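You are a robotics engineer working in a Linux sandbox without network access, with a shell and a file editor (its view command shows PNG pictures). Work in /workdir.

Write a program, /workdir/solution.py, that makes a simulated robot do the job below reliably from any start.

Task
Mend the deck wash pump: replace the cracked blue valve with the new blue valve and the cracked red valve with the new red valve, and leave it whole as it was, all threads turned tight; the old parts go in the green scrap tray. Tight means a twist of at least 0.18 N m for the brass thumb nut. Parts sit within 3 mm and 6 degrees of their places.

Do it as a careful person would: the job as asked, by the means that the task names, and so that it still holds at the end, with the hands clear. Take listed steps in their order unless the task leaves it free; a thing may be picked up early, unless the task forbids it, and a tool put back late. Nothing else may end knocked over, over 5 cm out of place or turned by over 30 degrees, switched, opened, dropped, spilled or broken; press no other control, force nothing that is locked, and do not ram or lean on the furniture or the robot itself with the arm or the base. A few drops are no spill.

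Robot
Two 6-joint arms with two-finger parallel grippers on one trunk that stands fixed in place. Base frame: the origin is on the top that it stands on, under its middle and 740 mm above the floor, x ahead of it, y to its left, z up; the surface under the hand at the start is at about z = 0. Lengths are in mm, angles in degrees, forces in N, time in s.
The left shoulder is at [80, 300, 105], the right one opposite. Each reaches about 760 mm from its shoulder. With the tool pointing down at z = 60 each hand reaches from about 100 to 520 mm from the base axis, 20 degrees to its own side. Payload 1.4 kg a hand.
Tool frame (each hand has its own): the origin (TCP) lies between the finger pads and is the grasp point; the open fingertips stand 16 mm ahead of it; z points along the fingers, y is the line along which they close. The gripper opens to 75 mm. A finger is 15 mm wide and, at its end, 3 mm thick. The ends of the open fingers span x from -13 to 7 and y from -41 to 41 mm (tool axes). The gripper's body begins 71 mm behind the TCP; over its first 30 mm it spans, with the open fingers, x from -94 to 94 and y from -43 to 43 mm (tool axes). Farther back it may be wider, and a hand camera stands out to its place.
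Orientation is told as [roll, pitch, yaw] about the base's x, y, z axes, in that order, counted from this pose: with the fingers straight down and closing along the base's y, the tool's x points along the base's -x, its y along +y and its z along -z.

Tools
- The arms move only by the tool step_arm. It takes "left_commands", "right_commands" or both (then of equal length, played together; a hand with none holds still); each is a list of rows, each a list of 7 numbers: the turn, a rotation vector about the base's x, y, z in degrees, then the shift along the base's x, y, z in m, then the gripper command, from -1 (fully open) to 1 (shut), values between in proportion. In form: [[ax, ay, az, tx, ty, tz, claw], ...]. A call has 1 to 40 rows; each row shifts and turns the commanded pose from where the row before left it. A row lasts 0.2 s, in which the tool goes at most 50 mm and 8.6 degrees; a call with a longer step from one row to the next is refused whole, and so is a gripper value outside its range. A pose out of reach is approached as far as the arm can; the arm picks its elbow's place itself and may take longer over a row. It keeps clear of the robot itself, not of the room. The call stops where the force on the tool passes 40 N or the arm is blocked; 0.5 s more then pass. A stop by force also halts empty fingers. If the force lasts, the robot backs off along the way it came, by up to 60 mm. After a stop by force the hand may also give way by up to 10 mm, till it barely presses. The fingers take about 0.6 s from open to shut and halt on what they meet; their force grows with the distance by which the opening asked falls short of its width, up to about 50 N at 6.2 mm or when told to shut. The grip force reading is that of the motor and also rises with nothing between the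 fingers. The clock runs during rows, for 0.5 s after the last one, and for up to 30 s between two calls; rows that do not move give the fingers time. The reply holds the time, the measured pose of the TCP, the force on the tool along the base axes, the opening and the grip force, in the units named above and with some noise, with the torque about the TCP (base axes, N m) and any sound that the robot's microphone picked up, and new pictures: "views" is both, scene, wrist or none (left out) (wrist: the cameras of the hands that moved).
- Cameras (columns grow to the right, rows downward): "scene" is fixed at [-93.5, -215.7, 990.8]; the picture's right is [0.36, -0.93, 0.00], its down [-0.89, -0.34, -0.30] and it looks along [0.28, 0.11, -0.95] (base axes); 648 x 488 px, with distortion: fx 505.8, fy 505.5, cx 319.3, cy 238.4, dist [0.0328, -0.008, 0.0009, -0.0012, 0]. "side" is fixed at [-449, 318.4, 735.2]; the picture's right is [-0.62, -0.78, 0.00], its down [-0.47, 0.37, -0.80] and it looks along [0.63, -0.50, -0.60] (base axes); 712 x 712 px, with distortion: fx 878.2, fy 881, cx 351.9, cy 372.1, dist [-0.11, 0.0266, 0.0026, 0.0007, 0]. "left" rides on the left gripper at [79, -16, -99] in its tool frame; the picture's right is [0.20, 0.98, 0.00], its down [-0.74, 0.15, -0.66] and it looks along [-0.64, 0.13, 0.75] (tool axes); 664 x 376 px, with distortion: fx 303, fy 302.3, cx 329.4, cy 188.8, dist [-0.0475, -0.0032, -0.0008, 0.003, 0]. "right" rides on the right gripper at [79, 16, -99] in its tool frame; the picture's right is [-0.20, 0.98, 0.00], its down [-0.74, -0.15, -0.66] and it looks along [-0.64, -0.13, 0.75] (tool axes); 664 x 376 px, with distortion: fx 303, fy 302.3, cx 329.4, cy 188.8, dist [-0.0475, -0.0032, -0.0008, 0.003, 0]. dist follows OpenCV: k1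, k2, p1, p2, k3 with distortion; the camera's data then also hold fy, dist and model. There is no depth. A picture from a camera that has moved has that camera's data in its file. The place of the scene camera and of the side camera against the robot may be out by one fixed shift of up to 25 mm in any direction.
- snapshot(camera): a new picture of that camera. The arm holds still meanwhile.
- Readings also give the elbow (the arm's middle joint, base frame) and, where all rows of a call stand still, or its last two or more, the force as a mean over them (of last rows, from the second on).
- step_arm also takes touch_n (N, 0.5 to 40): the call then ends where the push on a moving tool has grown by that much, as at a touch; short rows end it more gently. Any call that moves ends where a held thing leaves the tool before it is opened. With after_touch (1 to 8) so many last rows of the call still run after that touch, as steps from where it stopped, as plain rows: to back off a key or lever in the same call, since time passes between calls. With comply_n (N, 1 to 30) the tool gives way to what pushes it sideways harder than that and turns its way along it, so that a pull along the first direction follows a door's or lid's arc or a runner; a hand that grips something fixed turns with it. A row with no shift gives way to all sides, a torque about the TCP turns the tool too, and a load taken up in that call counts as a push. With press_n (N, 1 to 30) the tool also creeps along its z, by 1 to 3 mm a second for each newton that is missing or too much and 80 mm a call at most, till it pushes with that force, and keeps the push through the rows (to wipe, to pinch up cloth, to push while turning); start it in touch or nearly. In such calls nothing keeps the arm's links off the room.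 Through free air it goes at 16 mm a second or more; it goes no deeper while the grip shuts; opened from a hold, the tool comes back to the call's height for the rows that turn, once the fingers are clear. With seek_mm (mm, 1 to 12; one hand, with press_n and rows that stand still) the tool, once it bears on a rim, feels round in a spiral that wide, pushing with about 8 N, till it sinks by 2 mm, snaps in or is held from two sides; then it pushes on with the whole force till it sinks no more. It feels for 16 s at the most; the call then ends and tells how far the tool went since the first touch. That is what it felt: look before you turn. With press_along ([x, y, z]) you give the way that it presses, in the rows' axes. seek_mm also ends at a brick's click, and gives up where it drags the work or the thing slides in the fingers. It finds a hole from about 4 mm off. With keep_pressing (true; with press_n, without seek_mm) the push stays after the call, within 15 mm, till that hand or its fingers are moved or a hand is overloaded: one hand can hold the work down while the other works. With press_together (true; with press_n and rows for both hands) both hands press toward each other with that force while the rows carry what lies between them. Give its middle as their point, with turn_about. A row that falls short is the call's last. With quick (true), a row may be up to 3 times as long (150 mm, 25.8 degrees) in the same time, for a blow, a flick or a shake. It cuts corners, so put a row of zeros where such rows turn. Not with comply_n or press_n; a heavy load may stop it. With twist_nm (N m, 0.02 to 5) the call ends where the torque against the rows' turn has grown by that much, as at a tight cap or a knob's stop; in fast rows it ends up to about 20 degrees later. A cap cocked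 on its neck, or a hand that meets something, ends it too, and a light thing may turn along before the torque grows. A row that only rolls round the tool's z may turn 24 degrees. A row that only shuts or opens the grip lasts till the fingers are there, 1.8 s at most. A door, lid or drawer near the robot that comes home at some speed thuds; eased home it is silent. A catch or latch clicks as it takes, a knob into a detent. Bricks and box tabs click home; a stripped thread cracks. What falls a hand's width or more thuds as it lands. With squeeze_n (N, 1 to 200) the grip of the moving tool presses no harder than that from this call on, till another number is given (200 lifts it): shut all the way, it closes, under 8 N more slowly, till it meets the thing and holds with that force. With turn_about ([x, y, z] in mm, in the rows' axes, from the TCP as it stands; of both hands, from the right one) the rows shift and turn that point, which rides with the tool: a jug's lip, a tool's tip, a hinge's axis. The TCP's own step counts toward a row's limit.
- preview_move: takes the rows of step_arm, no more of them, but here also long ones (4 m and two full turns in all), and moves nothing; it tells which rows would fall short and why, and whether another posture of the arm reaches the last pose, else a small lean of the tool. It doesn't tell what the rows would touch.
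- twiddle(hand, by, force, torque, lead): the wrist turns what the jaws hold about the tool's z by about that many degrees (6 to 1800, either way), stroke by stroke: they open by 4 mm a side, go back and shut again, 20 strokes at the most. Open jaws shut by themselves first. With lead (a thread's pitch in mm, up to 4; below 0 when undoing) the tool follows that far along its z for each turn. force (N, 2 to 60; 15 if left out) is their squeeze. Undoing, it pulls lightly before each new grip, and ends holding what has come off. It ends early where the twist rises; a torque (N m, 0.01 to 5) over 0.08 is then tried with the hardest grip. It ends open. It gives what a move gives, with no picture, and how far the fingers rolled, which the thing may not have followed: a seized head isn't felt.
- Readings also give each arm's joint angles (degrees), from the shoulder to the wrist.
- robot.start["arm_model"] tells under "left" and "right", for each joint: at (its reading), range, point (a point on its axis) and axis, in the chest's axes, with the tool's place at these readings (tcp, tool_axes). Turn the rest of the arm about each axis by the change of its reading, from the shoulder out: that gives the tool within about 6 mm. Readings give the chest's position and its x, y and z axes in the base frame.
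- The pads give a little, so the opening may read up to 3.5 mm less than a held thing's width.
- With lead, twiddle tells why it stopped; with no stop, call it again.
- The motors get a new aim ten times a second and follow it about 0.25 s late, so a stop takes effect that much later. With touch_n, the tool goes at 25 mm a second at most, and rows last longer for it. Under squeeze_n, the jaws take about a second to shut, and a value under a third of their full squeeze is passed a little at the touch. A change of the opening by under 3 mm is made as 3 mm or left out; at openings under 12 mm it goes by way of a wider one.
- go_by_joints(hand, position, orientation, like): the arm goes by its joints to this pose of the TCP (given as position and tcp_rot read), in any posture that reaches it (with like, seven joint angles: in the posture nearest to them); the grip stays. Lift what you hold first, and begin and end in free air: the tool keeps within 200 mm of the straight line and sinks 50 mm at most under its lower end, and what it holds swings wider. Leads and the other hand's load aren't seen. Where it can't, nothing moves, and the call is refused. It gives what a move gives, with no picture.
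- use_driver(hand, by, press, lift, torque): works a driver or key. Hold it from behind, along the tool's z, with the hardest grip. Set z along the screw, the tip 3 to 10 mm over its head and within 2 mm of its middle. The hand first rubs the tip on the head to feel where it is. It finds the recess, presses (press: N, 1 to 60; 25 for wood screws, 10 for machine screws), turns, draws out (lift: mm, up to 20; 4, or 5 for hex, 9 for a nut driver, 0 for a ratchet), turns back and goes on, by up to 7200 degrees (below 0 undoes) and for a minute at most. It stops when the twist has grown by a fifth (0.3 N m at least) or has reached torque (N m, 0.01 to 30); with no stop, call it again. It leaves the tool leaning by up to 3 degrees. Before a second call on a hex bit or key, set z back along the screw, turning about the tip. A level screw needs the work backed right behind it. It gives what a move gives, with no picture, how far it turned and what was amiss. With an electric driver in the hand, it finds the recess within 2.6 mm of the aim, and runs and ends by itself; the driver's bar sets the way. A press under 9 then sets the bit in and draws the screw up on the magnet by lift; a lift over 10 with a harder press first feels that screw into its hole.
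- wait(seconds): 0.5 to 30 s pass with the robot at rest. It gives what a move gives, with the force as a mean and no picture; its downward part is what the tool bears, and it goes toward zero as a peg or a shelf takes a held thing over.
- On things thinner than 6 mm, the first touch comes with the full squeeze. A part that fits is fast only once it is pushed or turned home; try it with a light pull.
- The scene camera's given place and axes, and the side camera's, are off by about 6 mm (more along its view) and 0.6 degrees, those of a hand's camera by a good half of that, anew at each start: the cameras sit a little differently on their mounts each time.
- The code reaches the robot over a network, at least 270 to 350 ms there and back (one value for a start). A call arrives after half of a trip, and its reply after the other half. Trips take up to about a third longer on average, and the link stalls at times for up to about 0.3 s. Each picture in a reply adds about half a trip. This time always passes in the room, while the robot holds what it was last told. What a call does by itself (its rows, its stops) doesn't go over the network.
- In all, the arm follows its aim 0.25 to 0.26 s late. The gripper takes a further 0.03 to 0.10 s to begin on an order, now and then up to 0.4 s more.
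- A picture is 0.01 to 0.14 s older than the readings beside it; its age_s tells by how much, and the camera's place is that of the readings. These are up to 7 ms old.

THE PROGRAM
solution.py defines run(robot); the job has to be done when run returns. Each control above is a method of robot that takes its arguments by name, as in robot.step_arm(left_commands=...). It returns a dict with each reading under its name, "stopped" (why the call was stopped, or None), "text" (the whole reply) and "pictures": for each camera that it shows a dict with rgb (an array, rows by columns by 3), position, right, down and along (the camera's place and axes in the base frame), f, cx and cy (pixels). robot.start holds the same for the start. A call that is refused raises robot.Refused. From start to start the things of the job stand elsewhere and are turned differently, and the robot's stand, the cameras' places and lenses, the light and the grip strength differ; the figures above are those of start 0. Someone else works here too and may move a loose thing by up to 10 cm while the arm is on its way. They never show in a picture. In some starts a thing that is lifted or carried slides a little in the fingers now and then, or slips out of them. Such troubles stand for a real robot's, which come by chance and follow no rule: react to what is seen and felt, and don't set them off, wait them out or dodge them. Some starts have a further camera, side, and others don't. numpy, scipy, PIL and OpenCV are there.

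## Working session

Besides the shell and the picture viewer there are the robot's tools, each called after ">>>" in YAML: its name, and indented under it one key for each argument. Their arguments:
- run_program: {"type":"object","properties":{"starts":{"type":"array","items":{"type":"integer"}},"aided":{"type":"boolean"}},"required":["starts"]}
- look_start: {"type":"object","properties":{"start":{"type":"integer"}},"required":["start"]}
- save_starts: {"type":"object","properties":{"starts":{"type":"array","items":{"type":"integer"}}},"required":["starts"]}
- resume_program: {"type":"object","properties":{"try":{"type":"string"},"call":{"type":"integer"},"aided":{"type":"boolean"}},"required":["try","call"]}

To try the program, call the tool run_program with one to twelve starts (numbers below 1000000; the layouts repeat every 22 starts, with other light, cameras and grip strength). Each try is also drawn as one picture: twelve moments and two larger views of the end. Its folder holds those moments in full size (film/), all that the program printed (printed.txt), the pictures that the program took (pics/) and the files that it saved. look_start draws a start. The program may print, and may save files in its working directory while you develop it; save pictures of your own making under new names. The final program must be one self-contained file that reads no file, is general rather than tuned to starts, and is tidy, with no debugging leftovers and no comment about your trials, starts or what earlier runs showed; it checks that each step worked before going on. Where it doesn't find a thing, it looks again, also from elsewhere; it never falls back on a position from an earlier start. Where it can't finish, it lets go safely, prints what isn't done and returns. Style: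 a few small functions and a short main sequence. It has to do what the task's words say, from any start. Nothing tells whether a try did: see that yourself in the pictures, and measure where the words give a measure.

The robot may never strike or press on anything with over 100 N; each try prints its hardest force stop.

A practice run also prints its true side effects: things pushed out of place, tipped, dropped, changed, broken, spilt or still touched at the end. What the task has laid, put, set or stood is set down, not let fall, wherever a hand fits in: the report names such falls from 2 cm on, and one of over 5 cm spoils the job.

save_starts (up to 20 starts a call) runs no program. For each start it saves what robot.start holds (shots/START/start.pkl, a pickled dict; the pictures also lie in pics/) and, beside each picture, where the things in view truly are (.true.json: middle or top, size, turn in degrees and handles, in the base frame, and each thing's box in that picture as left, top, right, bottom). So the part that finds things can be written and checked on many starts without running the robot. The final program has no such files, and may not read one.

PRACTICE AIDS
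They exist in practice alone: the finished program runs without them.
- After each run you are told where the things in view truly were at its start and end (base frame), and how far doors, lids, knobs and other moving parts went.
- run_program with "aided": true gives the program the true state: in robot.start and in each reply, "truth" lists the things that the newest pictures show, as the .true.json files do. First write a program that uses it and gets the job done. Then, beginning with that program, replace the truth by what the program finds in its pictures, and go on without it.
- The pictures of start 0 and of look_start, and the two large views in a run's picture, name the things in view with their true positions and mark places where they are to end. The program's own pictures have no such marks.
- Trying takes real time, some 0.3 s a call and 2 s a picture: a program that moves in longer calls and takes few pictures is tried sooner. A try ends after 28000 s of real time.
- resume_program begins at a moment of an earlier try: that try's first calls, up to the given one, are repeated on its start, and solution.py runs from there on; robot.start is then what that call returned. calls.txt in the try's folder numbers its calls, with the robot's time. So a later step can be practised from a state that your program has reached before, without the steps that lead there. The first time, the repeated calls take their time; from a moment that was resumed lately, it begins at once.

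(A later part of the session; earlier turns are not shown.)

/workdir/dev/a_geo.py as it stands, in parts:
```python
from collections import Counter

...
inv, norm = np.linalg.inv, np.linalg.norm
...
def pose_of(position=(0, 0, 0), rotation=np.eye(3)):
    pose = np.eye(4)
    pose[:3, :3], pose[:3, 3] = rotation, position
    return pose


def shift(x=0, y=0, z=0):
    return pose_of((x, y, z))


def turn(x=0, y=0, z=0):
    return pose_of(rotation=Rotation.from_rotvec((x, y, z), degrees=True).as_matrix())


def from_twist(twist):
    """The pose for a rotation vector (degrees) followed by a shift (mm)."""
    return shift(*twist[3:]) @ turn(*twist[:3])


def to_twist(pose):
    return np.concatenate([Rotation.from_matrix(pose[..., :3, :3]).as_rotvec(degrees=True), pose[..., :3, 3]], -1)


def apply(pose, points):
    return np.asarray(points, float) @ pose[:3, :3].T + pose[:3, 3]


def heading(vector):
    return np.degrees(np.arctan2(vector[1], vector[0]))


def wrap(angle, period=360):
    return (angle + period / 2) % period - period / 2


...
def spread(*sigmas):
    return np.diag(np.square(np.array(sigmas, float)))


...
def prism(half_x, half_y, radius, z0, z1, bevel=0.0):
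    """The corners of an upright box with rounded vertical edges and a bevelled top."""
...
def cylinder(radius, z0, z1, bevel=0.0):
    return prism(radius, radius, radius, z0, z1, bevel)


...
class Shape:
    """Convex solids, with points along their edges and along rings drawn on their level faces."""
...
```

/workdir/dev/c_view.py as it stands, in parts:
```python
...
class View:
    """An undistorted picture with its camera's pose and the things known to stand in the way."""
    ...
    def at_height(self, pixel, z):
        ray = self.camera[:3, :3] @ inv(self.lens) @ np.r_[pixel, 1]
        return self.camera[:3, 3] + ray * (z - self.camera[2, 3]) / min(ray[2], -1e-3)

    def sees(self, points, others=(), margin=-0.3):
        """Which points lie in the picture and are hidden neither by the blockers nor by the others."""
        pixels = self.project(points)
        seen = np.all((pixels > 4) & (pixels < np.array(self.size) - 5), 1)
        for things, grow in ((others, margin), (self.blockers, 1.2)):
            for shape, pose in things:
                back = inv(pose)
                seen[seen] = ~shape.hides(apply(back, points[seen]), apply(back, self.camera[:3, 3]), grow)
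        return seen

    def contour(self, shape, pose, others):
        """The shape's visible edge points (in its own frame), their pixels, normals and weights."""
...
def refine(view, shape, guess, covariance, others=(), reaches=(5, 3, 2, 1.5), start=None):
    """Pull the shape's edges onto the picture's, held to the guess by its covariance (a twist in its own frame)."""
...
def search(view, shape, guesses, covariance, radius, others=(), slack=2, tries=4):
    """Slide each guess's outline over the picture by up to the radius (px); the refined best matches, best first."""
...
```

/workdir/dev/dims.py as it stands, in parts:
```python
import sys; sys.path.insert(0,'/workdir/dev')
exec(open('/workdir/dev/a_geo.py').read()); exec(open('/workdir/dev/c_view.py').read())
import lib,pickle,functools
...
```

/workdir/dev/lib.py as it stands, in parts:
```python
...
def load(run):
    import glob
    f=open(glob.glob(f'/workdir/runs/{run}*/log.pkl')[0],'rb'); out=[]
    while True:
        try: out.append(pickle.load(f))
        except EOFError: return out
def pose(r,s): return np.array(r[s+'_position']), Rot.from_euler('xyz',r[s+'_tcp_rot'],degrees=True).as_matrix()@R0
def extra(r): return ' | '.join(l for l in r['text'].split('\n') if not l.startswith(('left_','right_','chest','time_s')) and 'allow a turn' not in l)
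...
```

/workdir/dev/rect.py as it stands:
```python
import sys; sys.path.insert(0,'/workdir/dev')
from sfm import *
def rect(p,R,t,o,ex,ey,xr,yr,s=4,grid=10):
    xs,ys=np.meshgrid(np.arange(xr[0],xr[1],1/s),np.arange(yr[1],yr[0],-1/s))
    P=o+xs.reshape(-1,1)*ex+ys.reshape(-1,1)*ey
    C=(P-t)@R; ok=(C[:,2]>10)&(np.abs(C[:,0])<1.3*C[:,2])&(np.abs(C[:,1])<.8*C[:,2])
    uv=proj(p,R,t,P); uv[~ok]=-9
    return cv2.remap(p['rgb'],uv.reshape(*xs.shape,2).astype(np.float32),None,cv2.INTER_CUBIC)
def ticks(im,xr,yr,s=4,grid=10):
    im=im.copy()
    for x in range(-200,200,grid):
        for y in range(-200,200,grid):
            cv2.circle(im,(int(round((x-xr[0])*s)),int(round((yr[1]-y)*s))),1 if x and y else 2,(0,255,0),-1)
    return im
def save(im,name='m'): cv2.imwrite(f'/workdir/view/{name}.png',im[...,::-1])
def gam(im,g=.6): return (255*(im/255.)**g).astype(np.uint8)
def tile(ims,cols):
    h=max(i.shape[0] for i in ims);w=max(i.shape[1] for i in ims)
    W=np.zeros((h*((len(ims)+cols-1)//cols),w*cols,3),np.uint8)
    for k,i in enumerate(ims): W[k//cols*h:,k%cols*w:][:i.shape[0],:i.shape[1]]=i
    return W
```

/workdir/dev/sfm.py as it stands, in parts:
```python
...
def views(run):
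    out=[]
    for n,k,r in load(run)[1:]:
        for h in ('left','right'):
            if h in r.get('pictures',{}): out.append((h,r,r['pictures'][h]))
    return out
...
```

View /workdir/view/m.png

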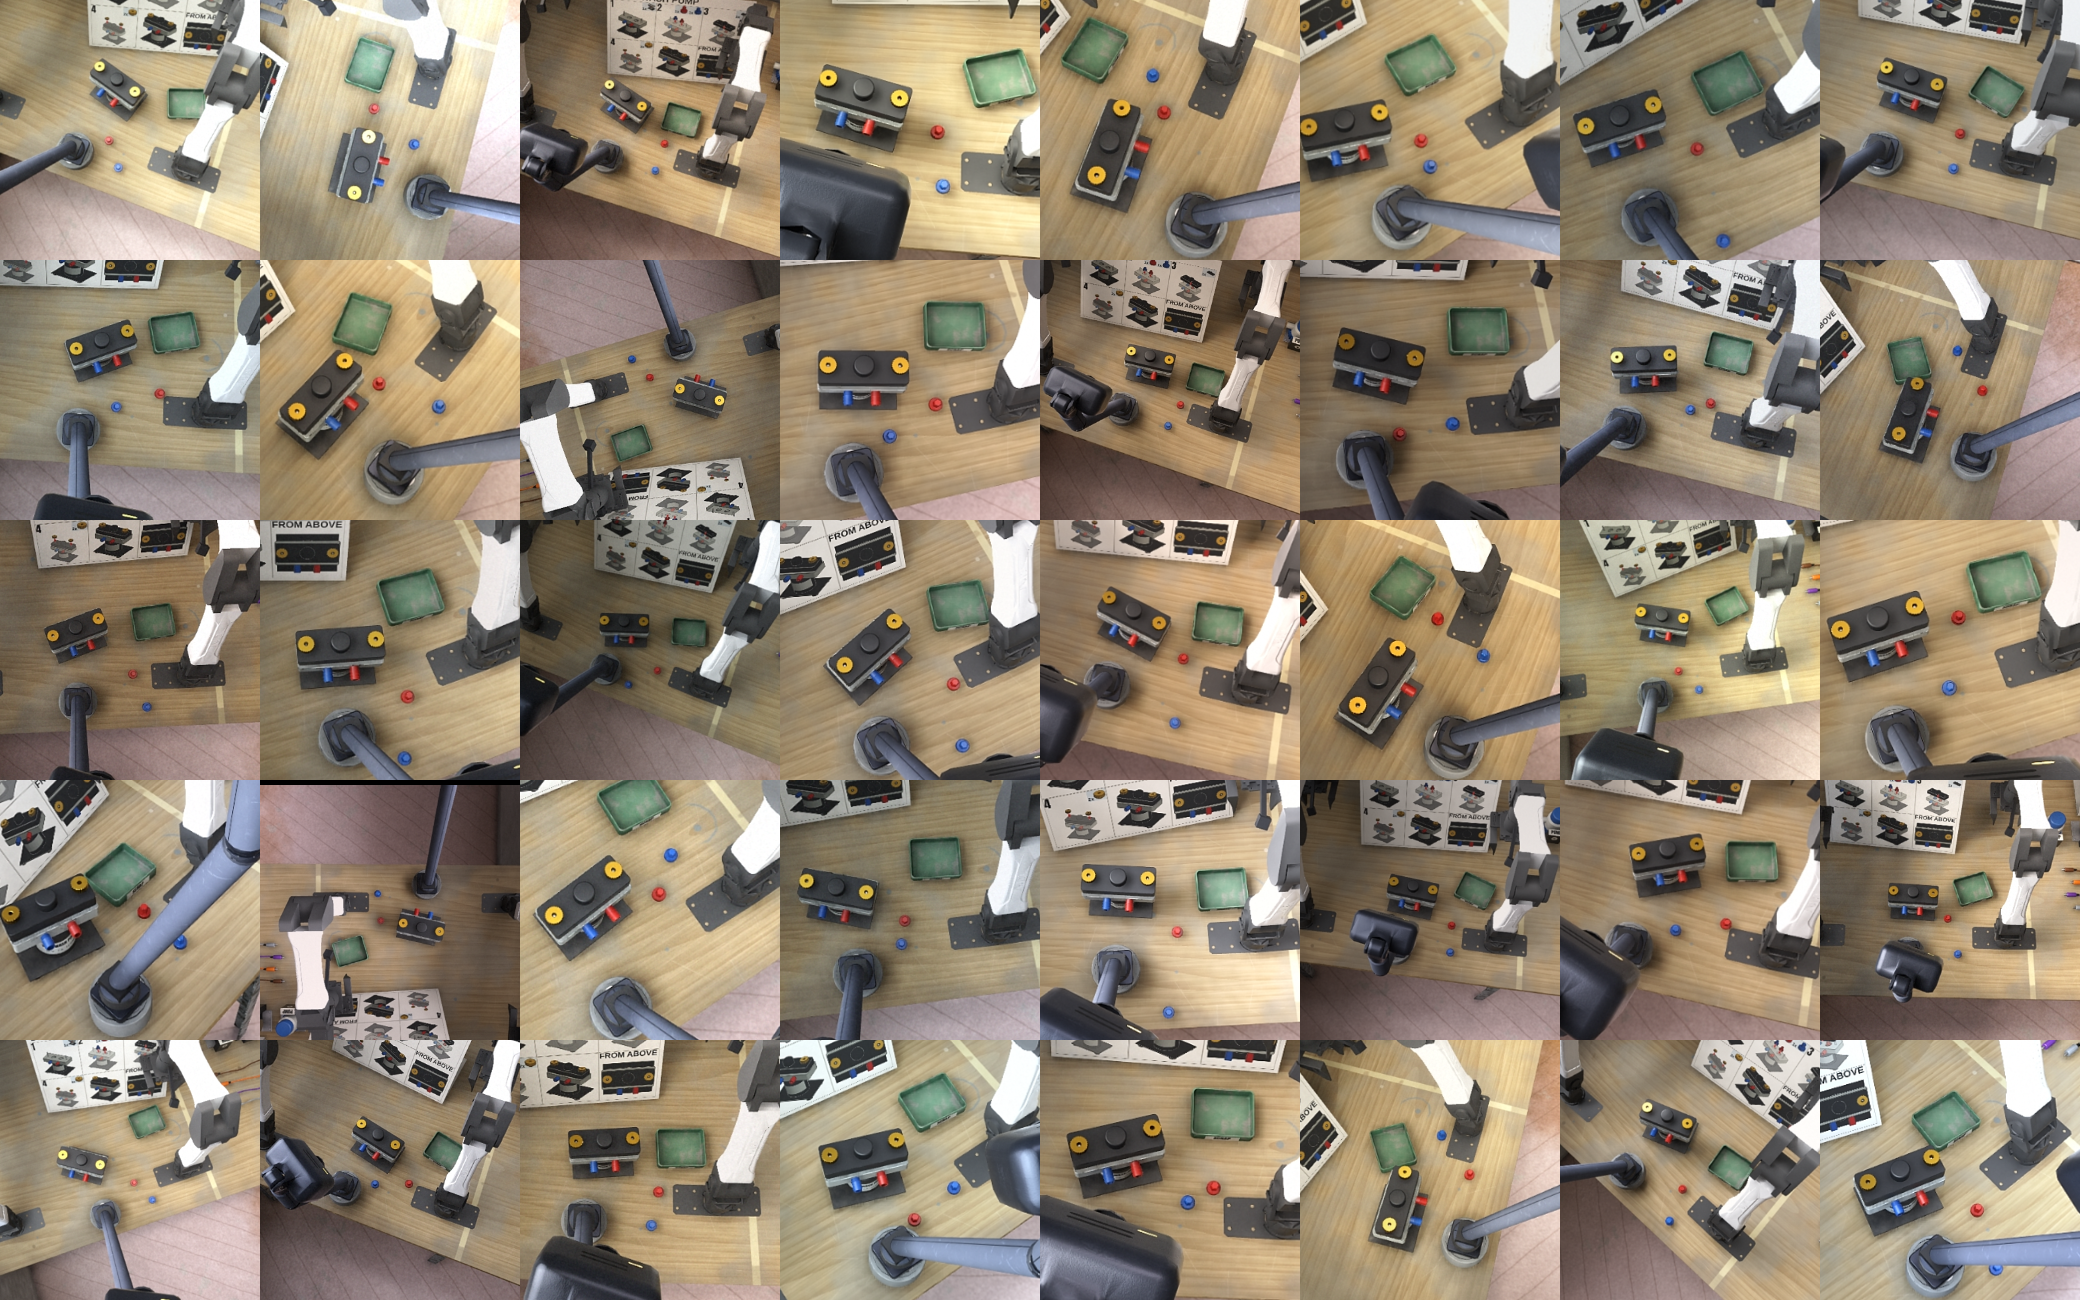

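```bash
cd /workdir; python3 - <<'E'
exec(open('/workdir/dev/dims.py').read())
import json
out={k:[] for k in('wood','red','blue','green','nut')}
for s in range(40):
    d=pickle.load(open(f'shots/{s}/start.pkl','rb')); im=d['pictures']['scene']['rgb'].astype(np.float32); L=np.log(cv2.GaussianBlur(im,(0,0),.8)+6)
    rg=L[...,0]-L[...,1]; gb=L[...,1]-L[...,2]
    for t in json.load(open(f'shots/{s}/pics/000_scene.true.json'))['things']:
        k={'new red valve':'red','new blue valve':'blue','green scrap tray':'green','brass thumb nut':'nut'}.get(t['name'])
        if not k or 'box' not in t: continue
        a,b,c,e=t['box']; w=(c-a)//4;h=(e-b)//4; sl=np.s_[b+h:e-h+1,a+w:c-w+1]
        out[k].append([np.median(rg[sl]),np.median(gb[sl]),np.median(im[sl].max(2))])
        if k=='red': sl=np.s_[b-15:e+15,a-15:c+15]; out['wood'].append([np.median(rg[sl]),np.median(gb[sl]),np.median(im[sl].max(2))])
for k,v in out.items(): print(k,np.percentile(v,[0,10,50,90,100],axis=0).T.round(2).tolist())
E
```

```text
wood [[0.07, 0.1, 0.14, 0.19, 0.21], [0.17, 0.19, 0.25, 0.32, 0.38], [108.0, 131.9, 168.0, 198.5, 211.0]]
red [[0.57, 0.78, 1.02, 1.14, 1.39], [0.0, 0.03, 0.12, 0.19, 0.28], [109.0, 138.35, 174.0, 203.0, 220.5]]
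blue [[-0.61, -0.56, -0.35, -0.26, -0.2], [-0.67, -0.62, -0.51, -0.41, -0.29], [97.0, 137.45, 165.5, 205.8, 229.5]]
green [[-0.29, -0.27, -0.21, -0.16, -0.13], [0.12, 0.14, 0.19, 0.27, 0.31], [87.0, 111.7, 138.0, 162.7, 196.0]]
nut [[0.0, 0.04, 0.22, 0.28, 0.32], [0.12, 0.54, 1.01, 1.08, 1.15], [109.0, 164.3, 218.0, 255.0, 255.0]]
```

```bash
cd /workdir; cat > dev/b_model.py <<'E'
# ---------------------------------------------------------------- the things, each in its own frame (mm)

STUD_X, BODY_TOP, HEAD_TOP, STUD_TOP, NUT_HEIGHT = 58.0, 100.0, 122.0, 129.0, 15.3
PORT_X, PORT_Y, PORT_Z = 23.0, -46.0, 88.6
BODY_SOLIDS = [prism(73.9, 34.05, 6.2, 77, BODY_TOP), prism(69.5, 52.1, 0.3, 8.4, 8.6), cylinder(34.2, 8.6, 77),
               *[apply(shift(x, 0, PORT_Z) @ turn(x=90), cylinder(7.6, 34, 56.8)) for x in (-PORT_X, PORT_X)]]
HEAD_SOLIDS = [prism(73.85, 27.85, 6, 0, 22), cylinder(16.7, 22, 40, bevel=1.5)]
BODY = Shape(BODY_SOLIDS)
HEAD = Shape(HEAD_SOLIDS)
NUT = Shape([cylinder(13.55, 6, NUT_HEIGHT)], rings=[(0, 0, NUT_HEIGHT, 3.46)])
WHOLE = Shape(BODY_SOLIDS + [s + (0, 0, BODY_TOP) for s in HEAD_SOLIDS]
              + [NUT.corners[0] + (x, 0, HEAD_TOP) for x in (-STUD_X, STUD_X)],
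              rings=[(x, 0, HEAD_TOP + NUT_HEIGHT, 3.46) for x in (-STUD_X, STUD_X)])
COVERED = Shape(BODY_SOLIDS + [s + (0, 0, BODY_TOP) for s in HEAD_SOLIDS])

# A finger's cross sections in the tool frame: z, near x, far x, inner y, outer y.
FINGER = [(14.4, 6.2, -4.7, 0, 2.7), (0, 6.3, -17.7, 0, 5.3), (-12.5, 6.5, -29, 0.8, 7.4), (-48, 6.5, -61, 3, 22)]


@functools.lru_cache(None)
def fingers(opening):
    """The gripper at this opening, in the tool frame."""
    solids, plain = [], [prism(36, 70, 1, -95, -64) + (-20, 0, 0)]
    for side in (-1, 1):
        cuts = [[(x, side * (y + opening / 2), z) for x, y in ((near, inner), (near, outer), (far, inner), (far, inner + 1))]
                for z, near, far, inner, outer in FINGER]
        solids += [a + b for a, b in zip(cuts, cuts[1:])]
        plain.append([(x, side * (y + opening / 2), z) for x in (7, -60) for y in (3, 24) for z in (-48, -70)])
    return Shape(solids, plain=plain, seamless=True)


E
sed -i 's/^from collections import Counter/import functools\nfrom collections import Counter/' dev/a_geo.py
python3 - <<'E'
s=open('dev/c_view.py').read()
s=s.replace('''    def sees(self''','''    def mask(self, colour):
        """Where the picture has this colour."""
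        red, green, blue = np.log(cv2.GaussianBlur(self.smooth, (0, 0), 0.6) + 6).transpose(2, 0, 1)
        warm, yellow = red - green, green - blue
        return {"red": (warm > 0.48) & (yellow < 0.1 + 0.4 * warm) & (yellow > -0.2),
                "blue": (warm < -0.12) & (yellow < -0.22) & (warm + yellow < -0.45),
                "green": (warm < -0.07) & (yellow > 0.03) & (green > 3.6),
                "brass": (warm > -0.1) & (warm < 0.5) & (yellow > 0.62)}[colour]

    def blobs(self, colour, z):
        """The patches of this colour as (place at the height z, area in square mm), largest first."""
        _, _, stats, middles = cv2.connectedComponentsWithStats(self.mask(colour).astype(np.uint8))
        found = []
        for area, middle in zip(stats[1:, 4], middles[1:]):
            place = self.at_height(middle, z)
            if area >= 5:
                found.append((place, area * (apply(inv(self.camera), place)[2] / self.lens[0, 0]) ** 2))
        return sorted(found, key=lambda blob: -blob[1])

    def sees(self''')
open('dev/c_view.py','w').write(s)
E
cat > dev/d_find.py <<'E'
def find_pump(view):
    """The whole pump's fit in a distant picture, tried at each likely pair of hose ports or of nuts."""
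    def spots(colour, z):
        return [place for place, area in view.blobs(colour, z) if 60 < area < 1200 and norm(place[:2]) < 450]

    pairs = [(a, b, PORT_Y) for a in spots("red", PORT_Z) for b in spots("blue", PORT_Z) if abs(norm(a - b) - 2 * PORT_X) < 12]
    nuts = spots("brass", HEAD_TOP + 12)
    pairs += [(a, b, 0) for a in nuts for b in nuts if abs(norm(a - b) - 2 * STUD_X) < 12]
    guesses = [shift(*(a + b)[:2] / 2) @ turn(z=heading(a - b) + flip) @ shift(y=-y) for a, b, y in pairs
               for flip in ((0, 180) if y else (0,))]
    guesses = [g @ turn(z=yaw) for g in guesses for yaw in (-5, 0, 5)] or [np.eye(4)]
    return search(view, WHOLE, guesses, spread(0.3, 0.3, 5, 15, 15, 1), 12, slack=1, tries=6)[0]


E
cat > dev/t_scene.py <<'E'
import sys; sys.path.insert(0,'/workdir/dev')
for f in('a_geo','b_model','c_view','d_find'): exec(open(f'/workdir/dev/{f}.py').read())
import pickle,json,time
for s in range(40):
    d=pickle.load(open(f'/workdir/shots/{s}/start.pkl','rb')); line=str(s)
    t=[t for t in json.load(open(f'/workdir/shots/{s}/pics/000_scene.true.json'))['things'] if t['name']=='black pump head'][0]
    for c in('scene','side'):
        t0=time.time(); f=find_pump(View(d['pictures'][c]))
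        line+=f"  {c} {(f.pose[:2,3]-t['centre'][:2]).round().tolist()} {wrap(heading(f.pose[:,0])-t['yaw']):.1f} sh {f.share:.2f} {f.amount:.0f} {time.time()-t0:.1f}s"
    print(line)
E
python3 dev/t_scene.py
```

```text
0  scene [4.0, 4.0] 1.1 sh 0.64 183 0.7s  side [-7.0, 0.0] 0.6 sh 0.52 250 0.8s
1  scene [-9.0, -3.0] -0.3 sh 0.70 224 0.6s  side [-19.0, -12.0] 0.4 sh 0.57 222 0.8s
2  scene [-3.0, -19.0] -0.1 sh 0.58 170 0.6s  side [-2.0, -14.0] 0.3 sh 0.46 198 0.8s
3  scene [-3.0, -14.0] -0.1 sh 0.63 226 0.7s  side [-5.0, 1.0] -0.1 sh 0.48 227 0.8s
4  scene [10.0, 10.0] -0.4 sh 0.62 260 0.7s  side [12.0, 6.0] -0.6 sh 0.54 203 0.8s
5  scene [9.0, -0.0] 0.1 sh 0.46 168 0.7s  side [1.0, 1.0] -0.7 sh 0.47 189 0.9s
6  scene [2.0, 7.0] -0.8 sh 0.47 162 0.6s  side [1.0, -8.0] -0.7 sh 0.34 142 0.8s
7  scene [22.0, 18.0] -0.4 sh 0.58 185 0.7s  side [12.0, 11.0] 0.3 sh 0.50 199 0.7s
8  scene [12.0, -4.0] 0.2 sh 0.64 214 0.7s  side [-2.0, -15.0] 0.3 sh 0.54 231 0.8s
9  scene [21.0, -11.0] 0.2 sh 0.53 201 0.7s  side [-1.0, -17.0] -0.1 sh 0.54 216 0.8s
10  scene [-5.0, 7.0] -0.3 sh 0.76 197 0.6s  side [-24.0, -9.0] 0.1 sh 0.28 92 0.8s
11  scene [-7.0, 9.0] 0.4 sh 0.63 233 0.7s  side [7.0, 7.0] 0.6 sh 0.54 246 0.8s
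12  scene [9.0, 2.0] -0.4 sh 0.59 153 0.7s  side [3.0, -17.0] -0.1 sh 0.44 227 0.9s
13  scene [2.0, 10.0] -0.3 sh 0.60 189 0.7s  side [5.0, 12.0] -0.5 sh 0.44 183 0.7s
14  scene [-11.0, 8.0] 0.1 sh 0.60 172 0.6s  side [-15.0, -3.0] -0.6 sh 0.44 166 0.8s
15  scene [15.0, 3.0] -0.3 sh 0.45 167 0.6s  side [2.0, -11.0] -0.2 sh 0.41 205 0.8s
16  scene [-17.0, 21.0] -0.5 sh 0.57 159 0.6s  side [-6.0, -9.0] -1.0 sh 0.46 179 0.8s
17  scene [-6.0, 10.0] 0.7 sh 0.53 198 0.6s  side [-11.0, 4.0] -0.1 sh 0.39 158 0.8s
18  scene [4.0, -12.0] -0.3 sh 0.51 120 0.6s  side [6.0, -12.0] -0.8 sh 0.49 134 0.8s
19  scene [-23.0, 2.0] 0.4 sh 0.49 187 0.6s  side [-17.0, -16.0] 0.2 sh 0.55 205 0.8s
20  scene [6.0, -2.0] 0.4 sh 0.50 163 0.6s  side [2.0, -1.0] -0.0 sh 0.61 223 0.8s
21  scene [7.0, 17.0] -0.7 sh 0.46 186 0.7s  side [8.0, -4.0] -0.2 sh 0.32 144 0.7s
22  scene [-4.0, -5.0] 0.5 sh 0.54 147 0.6s  side [4.0, -19.0] 0.1 sh 0.47 183 0.8s
23  scene [3.0, 3.0] 0.0 sh 0.65 235 0.6s  side [4.0, 3.0] -0.1 sh 0.59 223 0.8s
24  scene [9.0, 5.0] 0.5 sh 0.59 223 0.6s  side [12.0, 9.0] 0.7 sh 0.47 247 0.7s
25  scene [18.0, 1.0] -0.0 sh 0.56 115 0.5s  side [17.0, 16.0] 0.1 sh 0.57 113 0.7s
26  scene [2.0, 12.0] 0.5 sh 0.59 239 0.6s  side [-9.0, 14.0] -0.5 sh 0.45 238 0.7s
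27  scene [-4.0, 1.0] -0.1 sh 0.51 184 0.7s  side [-13.0, -7.0] 0.2 sh 0.28 97 0.8s
28  scene [-8.0, -1.0] 0.3 sh 0.60 191 0.7s  side [-17.0, -19.0] 0.1 sh 0.46 168 0.8s
29  scene [-15.0, -28.0] -0.0 sh 0.64 156 0.6s  side [7.0, -16.0] 0.3 sh 0.51 232 0.7s
30  scene [7.0, -11.0] 0.1 sh 0.65 204 0.6s  side [-2.0, -17.0] 0.4 sh 0.49 185 0.8s
31  scene [-27.0, 6.0] 0.8 sh 0.53 126 0.7s  side [-24.0, -1.0] 0.4 sh 0.41 213 0.8s
32  scene [0.0, -0.0] -0.5 sh 0.49 137 0.5s  side [1.0, 1.0] -0.3 sh 0.57 189 0.8s
33  scene [13.0, -10.0] 0.4 sh 0.63 176 0.7s  side [11.0, -16.0] 0.3 sh 0.53 209 0.7s
34  scene [-7.0, 22.0] -0.1 sh 0.52 147 0.6s  side [-5.0, 1.0] -0.2 sh 0.48 191 0.8s
35  scene [-5.0, -8.0] -0.1 sh 0.68 236 0.6s  side [-12.0, -13.0] -0.2 sh 0.52 221 0.7s
36  scene [-17.0, -15.0] -0.1 sh 0.53 178 0.7s  side [-7.0, -16.0] -0.4 sh 0.47 208 0.8s
37  scene [-6.0, 15.0] 0.2 sh 0.59 217 0.7s  side [-15.0, 4.0] -0.6 sh 0.52 262 0.8s
38  scene [-8.0, 12.0] -0.8 sh 0.53 151 0.6s  side [-21.0, -7.0] -0.4 sh 0.46 165 0.8s
39  scene [-2.0, 19.0] 0.3 sh 0.64 239 0.6s  side [-17.0, 0.0] 0.5 sh 0.51 189 0.8s
```

```bash
cd /workdir; cat > dev/e_cal.py <<'E'
# ---------------------------------------------------------------- where the hands truly are

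class Joints:
    """An arm's kinematics in the base frame."""

    def __init__(self, model, chest):
        self.used = [i for i, axis in enumerate(model["axis"]) if any(axis)]
        self.at, self.range, axes, points = (np.array(model[key], float)[self.used] for key in ("at", "range", "axis", "point"))
        axes, points = axes / norm(axes, axis=1, keepdims=True), points + chest
        self.foot = points[0] * (1, 1, 0)
        self.tool = pose_of(model["tcp"] + chest, Rotation.from_matrix(np.transpose(model["tool_axes"])).as_matrix())
        self.screws = np.zeros((6, 4, 4))
        self.screws[:, :3, :3], self.screws[:, :3, 3] = np.cross(np.eye(3), axes[:, None]), np.cross(points, axes)

    def forward(self, angles):
        turns = np.radians(angles - self.at)[..., None, None]
        moves = np.eye(4) + np.sin(turns) * self.screws + (1 - np.cos(turns)) * (self.screws @ self.screws)
        return functools.reduce(np.matmul, np.moveaxis(moves, -3, 0)) @ self.tool

    def bent(self, angles, errors):
        """The tool's true pose at these readings, given six joint offsets and the sag of three joints."""
        pose = self.forward(angles)
        reach = (norm(pose[..., :2, 3] - self.foot[:2], axis=-1) - 280) / 100
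        lean = (180 - angles[..., 1:4].sum(-1)) / 20
        true = angles + errors[:6]
        true[..., 1:4] += np.stack([reach, reach, lean], -1) * errors[6:9]
        return self.forward(true)

    def correction(self, angles, errors):
        return self.bent(angles, errors) @ inv(self.forward(angles))

    def solve(self, pose, errors):
        """The readings at which the tool truly has this pose, or None."""
        angles = self.at.copy()
        angles[0] += heading(pose[:3, 3] - self.foot) * self.screws[0, 1, 0]
        for _ in range(25):
            misses = to_twist(inv(pose) @ self.bent(angles + np.vstack([np.zeros(6), np.eye(6) * 0.01]), errors))
            if norm(misses[0]) < 0.01:
                return angles
            step = np.linalg.lstsq((misses[1:] - misses[0]).T / 0.01, -misses[0], rcond=None)[0]
            angles += step * min(1, 30 / np.abs(step).max())
        return None


class Calibration:
    """Both arms' joint errors and camera mounts and the pump's place, fitted to all hand pictures so far."""

    MEAN = np.array([0] * 6 + [0.15, 0.1, 0] + [0] * 6, float)
    SIGMA = np.array([2, 0.8, 0.9, 2.5, 2, 3, 0.1, 0.1, 0.1, 0.25, 0.25, 0.25, 3, 3, 3])
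    PLAY = spread(0.1, 0.1, 0.12, 0.35, 0.35, 0.3)

    def __init__(self, joints, pump):
        self.joints, self.sightings = joints, []
        self.values, self.mean = np.tile(self.MEAN, 2), np.tile(self.MEAN, 2)
        self.sigma = np.tile(self.SIGMA, 2)
        self.covariance = spread(*self.sigma)
        self.move_pump(pump, 15)

    def move_pump(self, pose, doubt):
        """Give the pump a new place, so that earlier pictures no longer bear on it."""
        start, sigma = [heading(pose[:, 0]), *pose[:2, 3]], [doubt / 5, doubt, doubt]
        self.values, self.mean, self.sigma = np.r_[self.values, start], np.r_[self.mean, start], np.r_[self.sigma, sigma]
        self.covariance = np.pad(self.covariance, (0, 3))
        self.covariance[-3:, -3:] = spread(*sigma)

    def errors(self, side, values=None):
        return (self.values if values is None else values)[15 * (side == "left"):][:15]

    def pump(self, values=None, slot=None):
        yaw, x, y = (self.values if values is None else values)[slot or len(self.values) - 3:][:3]
        return shift(x, y) @ turn(z=yaw)

    def camera(self, side, angles, told, values=None):
        errors = self.errors(side, values)
        return self.joints[side].correction(angles, errors) @ told @ from_twist(errors[9:])

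    def slopes(self, function):
        """A function of the values and its derivatives by them."""
        here = function(self.values)
        return here, np.array([function(self.values + d) - here for d in np.eye(len(self.values)) * 1e-3]).T / 1e-3

    def expect(self, side, angles, told, tool):
        """The covariance of the pump's pose in a new picture, and the part of it that is the joints' play."""
        seen = inv(inv(self.camera(side, angles, told)) @ self.pump())
        _, slope = self.slopes(lambda v: to_twist(seen @ inv(self.camera(side, angles, told, v)) @ self.pump(v)))
        offset = inv(tool) @ self.pump()
        lever = np.array([to_twist(inv(offset) @ from_twist(d) @ offset) for d in np.eye(6) * 1e-3]).T / 1e-3
        play = lever @ self.PLAY @ lever.T
        return slope @ self.covariance @ slope.T + play, play

    def add(self, side, angles, told, tool, seen, covariance):
        """Take in the pump's pose in the camera, or the gripper's where its read pose is given as the tool."""
        weight = np.linalg.cholesky(inv(covariance)).T
        self.sightings.append((side, 0 if tool is not None else len(self.values) - 3, angles, told,
                               np.eye(4) if tool is None else tool, inv(seen), weight))
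        groups = [(*key, *map(np.array, zip(*(s[2:] for s in self.sightings if s[:2] == key))))
                  for key in {s[:2] for s in self.sightings}]

        def misfit(values):
            parts = [(values - self.mean) / self.sigma]
            for side, slot, angles, told, tool, unseen, weight in groups:
                if slot:
                    expected = inv(self.camera(side, angles, told, values)) @ self.pump(values, slot)
                else:
                    expected = inv(told @ from_twist(self.errors(side, values)[9:])) @ tool
                scaled = np.einsum("nij,nj->ni", weight, to_twist(unseen @ expected))
                parts.append((scaled / (1 + (scaled ** 2).sum(1, keepdims=True) / 25) ** 0.25).ravel())
            return np.concatenate(parts)

        for _ in range(8):
            here, slope = self.slopes(misfit)
            self.covariance = inv(slope.T @ slope)
            step = self.covariance @ slope.T @ here
            self.values = self.values - step
            if np.abs(step).max() < 0.03:
                break


E
cat > dev/t_cal.py <<'E'
import sys; sys.path.insert(0,'/workdir/dev')
for f in('a_geo','b_model','c_view','d_find','e_cal'): exec(open(f'/workdir/dev/{f}.py').read())
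import pickle,json,time,lib
from rect import views
for run in sys.argv[1:]:
    st=lib.load(run)[0][2]; J={h:Joints(st['arm_model'][h],np.array(st['chest position'])) for h in('left','right')}
    cal=Calibration(J,find_pump(View(st['pictures']['scene'])).pose); n={'left':0,'right':0}; E=[]
    for h,r,p in views(run):
        t0=time.time(); v=View(p); q=np.array(r[h+'_joint angles'])[J[h].used]; T=pose_of(*lib.pose(r,h))
        v.camera=cal.camera(h,q,v.told); tool=J[h].correction(q,cal.errors(h))@T
        if n[h]<2:
            f=search(v,fingers(75),[tool],spread(.3,.3,.3,3,3,3),22,tries=1)[0]; print('fingers',to_twist(inv(tool)@f.pose),f.share)
            cal.add(h,q,v.told,T,inv(v.camera)@f.pose,inv(f.information)+spread(.2,.2,.2,.4,.2,.4))
            v.camera=cal.camera(h,q,v.told); tool=J[h].correction(q,cal.errors(h))@T
        v.blockers=[(fingers(75),tool)]; cov,play=cal.expect(h,q,v.told,tool); P=cal.pump()
        if n[h]<2:
            rng=np.random.default_rng(0); G=[P]+[P@from_twist(t) for t in rng.multivariate_normal(np.zeros(6),cov,40)]
            f=search(v,WHOLE,G,cov,60)[0]
        else: f=refine(v,WHOLE,P,cov*2)
        n[h]+=1; d=to_twist(inv(tool)@P@inv(f.pose)@tool)
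        if f.share>.3: cal.add(h,q,v.told,None,inv(v.camera)@f.pose,inv(f.information+1e-4*np.eye(6))+play)
        if n[h]<6: print(h,d,f'{f.share:.2f} {f.amount:.0f} {time.time()-t0:.1f}s')
        else: E.append(np.r_[d,f.share])
    print('rms',np.sqrt(np.mean(np.square(E),0)),'max',np.abs(E).max(0),'min share',np.min(E,0)[6]); print(cal.values[:15]); print(cal.values[15:]); print(np.sqrt(np.diag(cal.covariance))[15:])
E
python3 dev/t_cal.py 004_start0 004_start1 004_start4
```

```text
fingers [ 0.14 -0.12 -0.11  1.39  1.19 -1.94] 0.7035866366848077
right [-1.27  0.53  2.49 -4.    1.12  2.73] 0.65 207 1.0s
fingers [ 0.15 -0.05 -0.02 -0.05  0.   -0.16] 0.7544224371258075
right [-0.1  -0.06  0.25  0.04 -0.76  0.31] 0.60 294 0.9s
right [-0.05  0.17  0.08  0.86  2.48  0.39] 0.57 263 0.1s
right [-0.25  0.    0.14  0.45 -0.93 -0.55] 0.66 311 0.1s
right [-0.08 -0.07 -0.03  0.75  1.29  0.36] 0.55 328 0.1s
fingers [ 0.36 -0.06 -0.1  -3.66 -0.62  1.78] 0.7905861220427103
left [  1.6   -5.57   0.4   -0.33 -27.89  -2.47] 0.52 277 1.0s
fingers [ 0.1  -0.06 -0.03 -0.45 -0.08  0.76] 0.7621211771112871
left [  1.25  -1.26   0.26  -2.32 -12.35  -1.57] 0.49 313 1.2s
left [-0.08 -1.13  0.14 -0.95 -0.33  0.35] 0.43 237 0.2s
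left [-0.14 -0.05  0.02 -0.42 -1.23  0.18] 0.57 245 0.1s
left [ 0.22  0.04  0.2  -0.    0.41  0.12] 0.49 292 0.1s
rms [0.12 0.13 0.1  0.47 0.59 0.35 0.57] max [0.26 0.27 0.23 1.17 1.44 0.71 0.71] min share 0.3668944025805705
[-2.63  0.22  0.59  0.19 -0.82  3.45  0.23  0.14  0.03  0.23  0.15  0.05 -0.88  0.82  2.78]
[   2.75   -0.43    0.05   -5.75    0.03   -1.09    0.22    0.11   -0.03    0.07    0.24    0.3     0.7    -0.92   -3.73 -109.14  211.52  -53.97]
[0.08 0.14 0.18 0.13 0.09 0.18 0.06 0.04 0.08 0.09 0.13 0.13 0.39 0.31 0.29 0.09 0.42 0.46]
fingers [ 0.18  0.04 -0.02 -3.24 -0.95  4.83] 0.7834125020551209
right [ 2.38 -0.04  2.97 -1.25 14.52 -0.42] 0.63 177 0.9s
fingers [0.15 0.04 0.04 0.32 0.25 0.13] 0.7377289916695141
right [ 0.16 -0.33 -0.16 -0.04  0.4  -0.18] 0.60 305 1.1s
right [-0.07  0.    0.03  0.25  1.08  0.25] 0.59 267 0.1s
right [-0.03 -0.18 -0.08 -0.63 -1.54 -0.63] 0.48 223 0.1s
right [-0.17 -0.19 -0.09  0.69  0.91  0.13] 0.51 256 0.1s
fingers [-0.02  0.06  0.1   0.9   1.24  3.1 ] 0.6656209624438707
left [-1.41 -0.92  1.72 -3.64 -0.52  1.93] 0.49 270 1.1s
fingers [0.01 0.   0.15 0.03 0.1  0.18] 0.6512848625140935
left [ 0.23 -0.03  0.29  0.91 -3.14  0.41] 0.47 300 1.1s
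left [ 0.14 -0.2  -0.06 -0.45 -0.57  0.31] 0.59 218 0.1s
left [ 0.05 -0.14  0.04 -0.19  0.28 -0.21] 0.61 256 0.1s
left [-0.09  0.01  0.21  0.37 -0.63  0.45] 0.47 283 0.1s
rms [0.1  0.09 0.12 0.41 0.71 0.38 0.55] max [0.24 0.21 0.34 0.9  1.41 1.05 0.64] min share 0.4512093620977086
[ 0.72  0.32  0.   -1.91  1.97  2.92  0.1   0.08  0.18 -0.02  0.15 -0.01  0.18  0.95 -5.47]
[  0.1    0.7   -0.51  -0.95   1.1   -2.77   0.11   0.08   0.14  -0.03   0.11   0.04  -1.77   2.41  -2.02 -88.6  174.72 -19.4 ]
[0.09 0.14 0.17 0.12 0.09 0.2  0.06 0.04 0.08 0.09 0.14 0.13 0.41 0.31 0.29 0.09 0.43 0.47]
fingers [ 0.43 -0.26 -0.15  0.28 -2.23  1.14] 0.8152190246545687
right [  2.79   0.08  -2.11 -19.66  -6.86   1.54] 0.65 199 1.0s
fingers [ 0.17 -0.2  -0.05 -0.35  0.13 -0.31] 0.7555037109766145
right [ 0.38 -0.65 -0.36 -3.78 -0.98  0.25] 0.60 333 1.2s
right [-0.15  0.18  0.26  0.42  0.63  0.41] 0.62 287 0.1s
right [-0.21 -0.09  0.02  0.08 -0.46 -0.67] 0.48 220 0.1s
right [-0.25 -0.03 -0.05  0.17  0.77  0.37] 0.58 249 0.1s
fingers [ 0.16  0.34 -0.03  3.64 -1.39 -1.75] 0.8138837395875105
left [-1.35 -0.84 -3.33 -5.58  3.24  2.87] 0.48 258 1.1s
fingers [ 0.15  0.21 -0.02  0.02 -0.09 -0.06] 0.8354342285008537
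left [ 0.17 -0.4   0.29  0.93 -1.49  0.95] 0.52 326 1.2s
left [ 0.44 -0.72 -0.1   0.19 -0.29  2.13] 0.67 265 0.2s
left [-0.02  0.45 -0.16 -0.21 -0.08 -0.15] 0.60 274 0.1s
left [ 0.07 -0.06  0.19 -0.03 -0.37  1.02] 0.52 311 0.1s
rms [0.15 0.12 0.1  0.64 0.64 0.36 0.58] max [0.29 0.36 0.18 1.45 1.23 0.8  0.85] min share 0.47232763565148156
[ 1.41  0.43 -0.25 -1.97  2.37 -1.69  0.09  0.1   0.03  0.34  0.31  0.13  1.91  1.79 -0.57]
[ -0.51  -0.54   1.29  -1.47   1.03   3.09   0.23   0.09   0.12  -0.29   0.18   0.28   0.01   1.02   3.65 -83.23 176.95 -39.85]
[0.08 0.14 0.17 0.12 0.09 0.19 0.06 0.04 0.08 0.09 0.13 0.13 0.37 0.31 0.28 0.09 0.42 0.46]
```

```bash
cd /workdir; cat > dev/f_arm.py <<'E'
# ---------------------------------------------------------------- moving

class Trouble(Exception):
    """A step of the job that could not be done."""


def pointing_down(position, yaw):
    """The tool upright at this place, with its camera looking toward the yaw."""
    return shift(*position) @ turn(z=yaw) @ TOOL_DOWN


class Arm:
    """One arm, moved and read in true poses."""

    def __init__(self, bench, side):
        self.bench, self.side, self.joints = bench, side, bench.calibration.joints[side]
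        self.opening, self.looks = OPEN, 0

    def reading(self, name):
        return self.bench.reply[f"{self.side}_{name}"]

    @property
    def angles(self):
        return np.array(self.reading("joint angles"))[self.joints.used]

    @property
    def told(self):
        rotation = Rotation.from_euler("xyz", self.reading("tcp_rot"), degrees=True).as_matrix()
        return pose_of(self.reading("position"), rotation) @ TOOL_DOWN

    @property
    def errors(self):
        return self.bench.calibration.errors(self.side)

    @property
    def pose(self):
        return self.joints.correction(self.angles, self.errors) @ self.told

    def bearing(self, place):
        return heading(place[:2] - self.joints.foot[:2])

    def slack(self, pose):
        """By how many degrees the joints stay inside their ranges at this pose."""
        angles = self.joints.solve(pose, self.errors)
        return -90 if angles is None else min(*(angles - self.joints.range[:, 0]), *(self.joints.range[:, 1] - angles))

    def leaned(self, pose, angle, pivot=None):
        """The pose with the fingers swung outward by the angle, about the pivot or the TCP."""
        frame = shift(*pose[:3, 3] if pivot is None else pivot) @ turn(z=self.bearing(pose[:, 3]))
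        return frame @ turn(y=-angle) @ inv(frame) @ pose

    def eased(self, pose, slack=2.0, pivot=None):
        """The pose, leaned outward as little as the wrist's range needs."""
        for _ in range(6):
            angles = self.joints.solve(pose, self.errors)
            excess = 0 if angles is None else angles[3] - self.joints.range[3, 1] + slack
            if excess < 0.1:
                break
            pose = self.leaned(pose, excess, pivot)
        return pose

    def rows(self, poses, step):
        """Rows that lead from the present reading through these true poses."""
        rows, here, claw = [], self.told, 1 - 2 * self.opening / OPEN
        for pose in poses:
            angles = self.joints.solve(pose, self.errors)
            goal = inv(self.joints.correction(self.angles if angles is None else angles, self.errors)) @ pose
            rotation, way = to_twist(goal @ inv(here))[:3], goal[:3, 3] - here[:3, 3]
            count = int(max(norm(way) / step, norm(rotation) / 8) + 1)
            rows += [[*map(float, rotation / count), *map(float, way / count / 1000), claw]] * count
            here = goal
        return rows

    def send(self, rows, **options):
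        for first in range(0, len(rows), 40):
            reply = self.bench.call("step_arm", **{f"{self.side}_commands": rows[first:first + 40]}, **options)
            if reply["stopped"]:
                break
        return reply["stopped"]

    def still(self, count=1):
        return [[0.0] * 6 + [1 - 2 * self.opening / OPEN]] * count

    def move(self, *poses, step=25, **options):
        """Go straight through the poses; why the arm stopped short, or None."""
        return self.send(self.rows(poses, step) + self.still(), **options)

    def settle(self, pose, within=0.4, step=12):
        """Go to the pose and take up what the soft joints leave over."""
        for _ in range(5):
            stopped = self.move(pose, step=step)
            miss = to_twist(inv(pose) @ self.pose)
            if stopped or norm(miss[3:]) + norm(miss[:3]) * 0.7 < within + 0.2:
                break
        return stopped

    def swing(self, goal):
        """Poses on an arc round the arm's foot from here to the goal."""
        ends = [self.pose, goal]
        bearings = [self.bearing(p[:, 3]) for p in ends]
        first, last = (inv(shift(*self.joints.foot) @ turn(z=b)) @ p for b, p in zip(bearings, ends))
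        twist, count = to_twist(inv(first) @ last), int(abs(bearings[1] - bearings[0]) / 12) + 1
        return [self.eased(shift(*self.joints.foot) @ turn(z=np.interp(t, (0, 1), bearings)) @ first @ from_twist(twist * t))
                for t in np.arange(1, count + 1) / count]

    def grip(self, opening, **options):
        self.opening = opening
        self.send(self.still(), **options)
        return self.reading("grip_width")

    def look(self):
        """A picture from the hand camera, with the gripper as its blocker."""
        view = View(self.bench.call("snapshot", camera=self.side)["pictures"][self.side])
        self.aim(view)
        return view

    def aim(self, view):
        view.camera = self.bench.calibration.camera(self.side, self.angles, view.told)
        view.blockers = [(fingers(round(self.reading("grip_width"))), self.pose)]

    def sight_fingers(self, view):
        """Learn from the open fingers how the camera sits on the hand."""
        (shape, tool), view.blockers = view.blockers[0], []
        fit = search(view, shape, [tool], spread(0.3, 0.3, 0.3, 3, 3, 3), 22, tries=1)[0]
        if fit.share > 0.5:
            self.bench.calibration.add(self.side, self.angles, view.told, self.told, inv(view.camera) @ fit.pose,
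                                       inv(fit.information) + spread(0.2, 0.2, 0.2, 0.4, 0.2, 0.4))
        self.aim(view)

    def sight_pump(self, view, shape, others=(), wide=False):
        """The pump's pose in this picture, which also refines the calibration; None if it isn't seen."""
        calibration = self.bench.calibration
        covariance, play = calibration.expect(self.side, self.angles, view.told, self.pose)
        guess = calibration.pump()
        if wide:
            twists = np.random.default_rng(0).multivariate_normal(np.zeros(6), covariance, 40)
            fit = search(view, shape, [guess] + [guess @ from_twist(t) for t in twists], covariance, 70, others)[0]
        else:
            fit = search(view, shape, [guess], 2 * covariance, 8, others)[0]
        DEBUG(view, f"pump {self.side} {fit.share:.2f} {fit.amount:.0f} {to_twist(inv(self.pose) @ guess @ inv(fit.pose) @ self.pose)}", (shape, fit.pose), *others)
        if fit.share < 0.3 or fit.amount < 40:
            return None
        seen = inv(view.camera) @ fit.pose
        calibration.add(self.side, self.angles, view.told, None, seen, inv(fit.information + 1e-4 * np.eye(6)) + play)
        self.aim(view)
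        return view.camera @ seen


class Bench:
    """The robot with its two arms and what it has learnt about itself."""

    def __init__(self, robot, pump):
        self.robot, self.reply = robot, dict(robot.start)
        chest = np.array(self.reply["chest position"])
        self.calibration = Calibration({s: Joints(self.reply["arm_model"][s], chest) for s in ("right", "left")}, pump)
        self.right, self.left = Arm(self, "right"), Arm(self, "left")

    def call(self, tool, **arguments):
        reply = getattr(self.robot, tool)(**arguments)
        self.reply.update(reply)
        return reply


E
echo 'OPEN = 75.0' >> dev/b_model.py
cat > dev/dbg.py <<'E'
import sys; sys.path.insert(0,'/workdir/dev')
import lib,pickle,os
np.set_printoptions(precision=2,suppress=True,linewidth=200)
LOG=open('out.txt','w',buffering=1); NCALL=[0]; NPIC=[0]
def log(*a): print(*a,file=LOG)
class Rec:
    def __init__(s,robot): s.r=robot; s.start=robot.start; s.Refused=robot.Refused; s.f=open('log.pkl','wb'); s.put('start',{},robot.start)
    def put(s,n,k,r): pickle.dump((n,k,r),s.f); s.f.flush()
    def __getattr__(s,n):
        def f(**k):
            r=getattr(s.r,n)(**k); s.put(n,k,r); NCALL[0]+=1
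            h=k.get('hand') or ('left' if 'left_commands' in k else 'right'); o={a:b for a,b in k.items() if 'commands' not in a and a!='hand'}
            if n!='snapshot' and h+'_position' in r: log(f"  #{NCALL[0]} {n[:7]} {h[0]} {o or ''} t{r['time_s']} p{r[h+'_position']} q4 {r[h+'_joint angles'][4]} F{r[h+'_ft_force']} Mz {r[h+'_wrist_torque'][2]} w{r[h+'_grip_width']}/{r[h+'_grip_force']}",r['stopped'] or '',lib.extra(r)[:330])
            return r
        return f
def DEBUG(view,text,*items):
    NPIC[0]+=1; log(f'[d{NPIC[0]:03d} #{NCALL[0]}]',text); os.makedirs('dbg',exist_ok=True); s=2
    im=cv2.resize((255*(view.rgb/255.)**.75).astype(np.uint8),None,fx=s,fy=s,interpolation=cv2.INTER_CUBIC)
    for k,(sh,po) in enumerate(items):
        _,px,_,_=view.contour(sh,po,items[:k]+items[k+1:])
        for u,v in px: cv2.circle(im,(int(round(((u+.5)*s-.5)*16)),int(round(((v+.5)*s-.5)*16))),10,(0,255,0) if k==0 else (255,0,255),-1,cv2.LINE_AA,4)
    cv2.imwrite(f'dbg/d{NPIC[0]:03d}.jpg',im[...,::-1],[cv2.IMWRITE_JPEG_QUALITY,90])
def keep(name,b):
    pickle.dump(({k:v for k,v in b.calibration.__dict__.items() if k!='joints'},b.reply['arm_model'],b.right.opening,b.left.opening),open(f'/workdir/dev/state_{name}.pkl','wb')); log('KEEP',name,'at call',NCALL[0])
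def restore(name,robot):
    c,am,r,l=pickle.load(open(f'/workdir/dev/state_{name}.pkl','rb')); robot.start['arm_model']=am
    b=Bench(robot,np.eye(4)); b.calibration.__dict__.update(c); b.right.opening=r; b.left.opening=l; return b
E
cat > dev/head.py <<'E'
for f in('a_geo','b_model','c_view','d_find','e_cal','f_arm','dbg'): exec(compile(open(f'/workdir/dev/{f}.py').read(),f,'exec'))
def home(arm):
    arm.move(*arm.swing(arm.leaned(pointing_down(arm.joints.foot+(190,0,185),0),10)))
def calib(arm):
    for k,(back,z,yaw) in enumerate(((50,200,0),(10,195,-40),(25,190,40))):
        c=arm.bench.calibration.pump()[:3,3]; b=arm.bearing(c)
        p=c-back*turn(z=b+yaw)[:3,0]+(0,0,z)
        arm.move(*arm.swing(arm.eased(pointing_down(p,b+yaw),4))); arm.send(arm.still(2))
        v=arm.look()
        if k<2: arm.sight_fingers(v)
        arm.sight_pump(v,WHOLE,wide=True)
E
cat > solution.py <<'E'
exec(open('/workdir/dev/head.py').read())
def run(robot):
    robot=Rec(robot)
    b=Bench(robot,find_pump(View(robot.start['pictures']['scene'])).pose)
    home(b.right); home(b.left); calib(b.left); home(b.left); calib(b.right)
    a=b.right; P=b.calibration.pump(); n=apply(P,(58,0,140.5))
    a.opening=42
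    a.settle(a.eased(pointing_down(n+(0,0,22),a.bearing(n))))
    P=a.sight_pump(a.look(),WHOLE); n=apply(P,(58,0,140.5))
    a.settle(pointing_down(n,a.bearing(n)))
    P=a.sight_pump(a.look(),WHOLE); n=apply(P,(58,0,140.5))
    a.settle(pointing_down(n,a.bearing(n)))
    keep('n1',b)
    for i in range(4):
        b.call('twiddle',hand='right',by=-360,lead=-1.25,force=20)
        v=a.look(); P=a.sight_pump(v,COVERED)
        f=search(v,NUT,[P@shift(58,0,122+z) for z in range(0,12,2)],spread(1,1,1,1,1,5),4,[(COVERED,P)])[0]
        DEBUG(v,f'nut {to_twist(inv(P)@f.pose)} tool {to_twist(inv(P)@a.pose@TOOL_DOWN)}',(NUT,f.pose))
        if 'off' in b.reply['text']: break
E
```

```text
(no output)
```

>>> run_program:
  starts: [1]
  aided: true

```text
start 1: the program ran to its end; ended at 280 s after 40 calls; force stops 0; side effects: none; picture: runs/006_start1/film.png
truly, at the start (base frame, mm): deck wash pump middle [164.0, -21.0, 65.0], turned -89.0 degrees; new blue valve middle [55.0, -108.0, 13.0], turned -88.0 degrees; new red valve middle [166.0, -163.0, 13.0], turned -82.0 degrees; black pump head middle [166.0, -21.0, 120.0], turned -89.0 degrees; brass thumb nut middle [165.0, 37.0, 130.0], turned -89.0 degrees; brass thumb nut middle [168.0, -79.0, 130.0], turned -89.0 degrees; green scrap tray top [203.0, -257.0, 4.0], turned 86.0 degrees; green scrap tray middle [203.0, -257.0, 13.0], turned -94.0 degrees; brown plug middle [342.0, -523.0, 7.0], turned 0.0 degrees; purple plug middle [256.0, -523.0, 7.0], turned 0.0 degrees; orange plug middle [299.0, -547.0, 7.0], turned 0.0 degrees; pump leaflet middle [497.0, -9.0, 133.0], turned -94.0 degrees; grey plug middle [213.0, -547.0, 7.0], turned 0.0 degrees
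truly, at the end (base frame, mm): deck wash pump middle [164.0, -21.0, 65.0], turned -89.0 degrees; new blue valve middle [55.0, -108.0, 13.0], turned -88.0 degrees; new red valve middle [166.0, -163.0, 13.0], turned -82.0 degrees; black pump head middle [167.0, -20.0, 120.0], turned -89.0 degrees; brass thumb nut middle [165.0, 37.0, 130.0], turned -89.0 degrees; brass thumb nut middle [167.0, -79.0, 134.0], turned -87.0 degrees; green scrap tray top [203.0, -257.0, 4.0], turned 86.0 degrees; green scrap tray middle [203.0, -257.0, 13.0], turned -94.0 degrees; pump leaflet middle [497.0, -9.0, 133.0], turned -94.0 degrees
```

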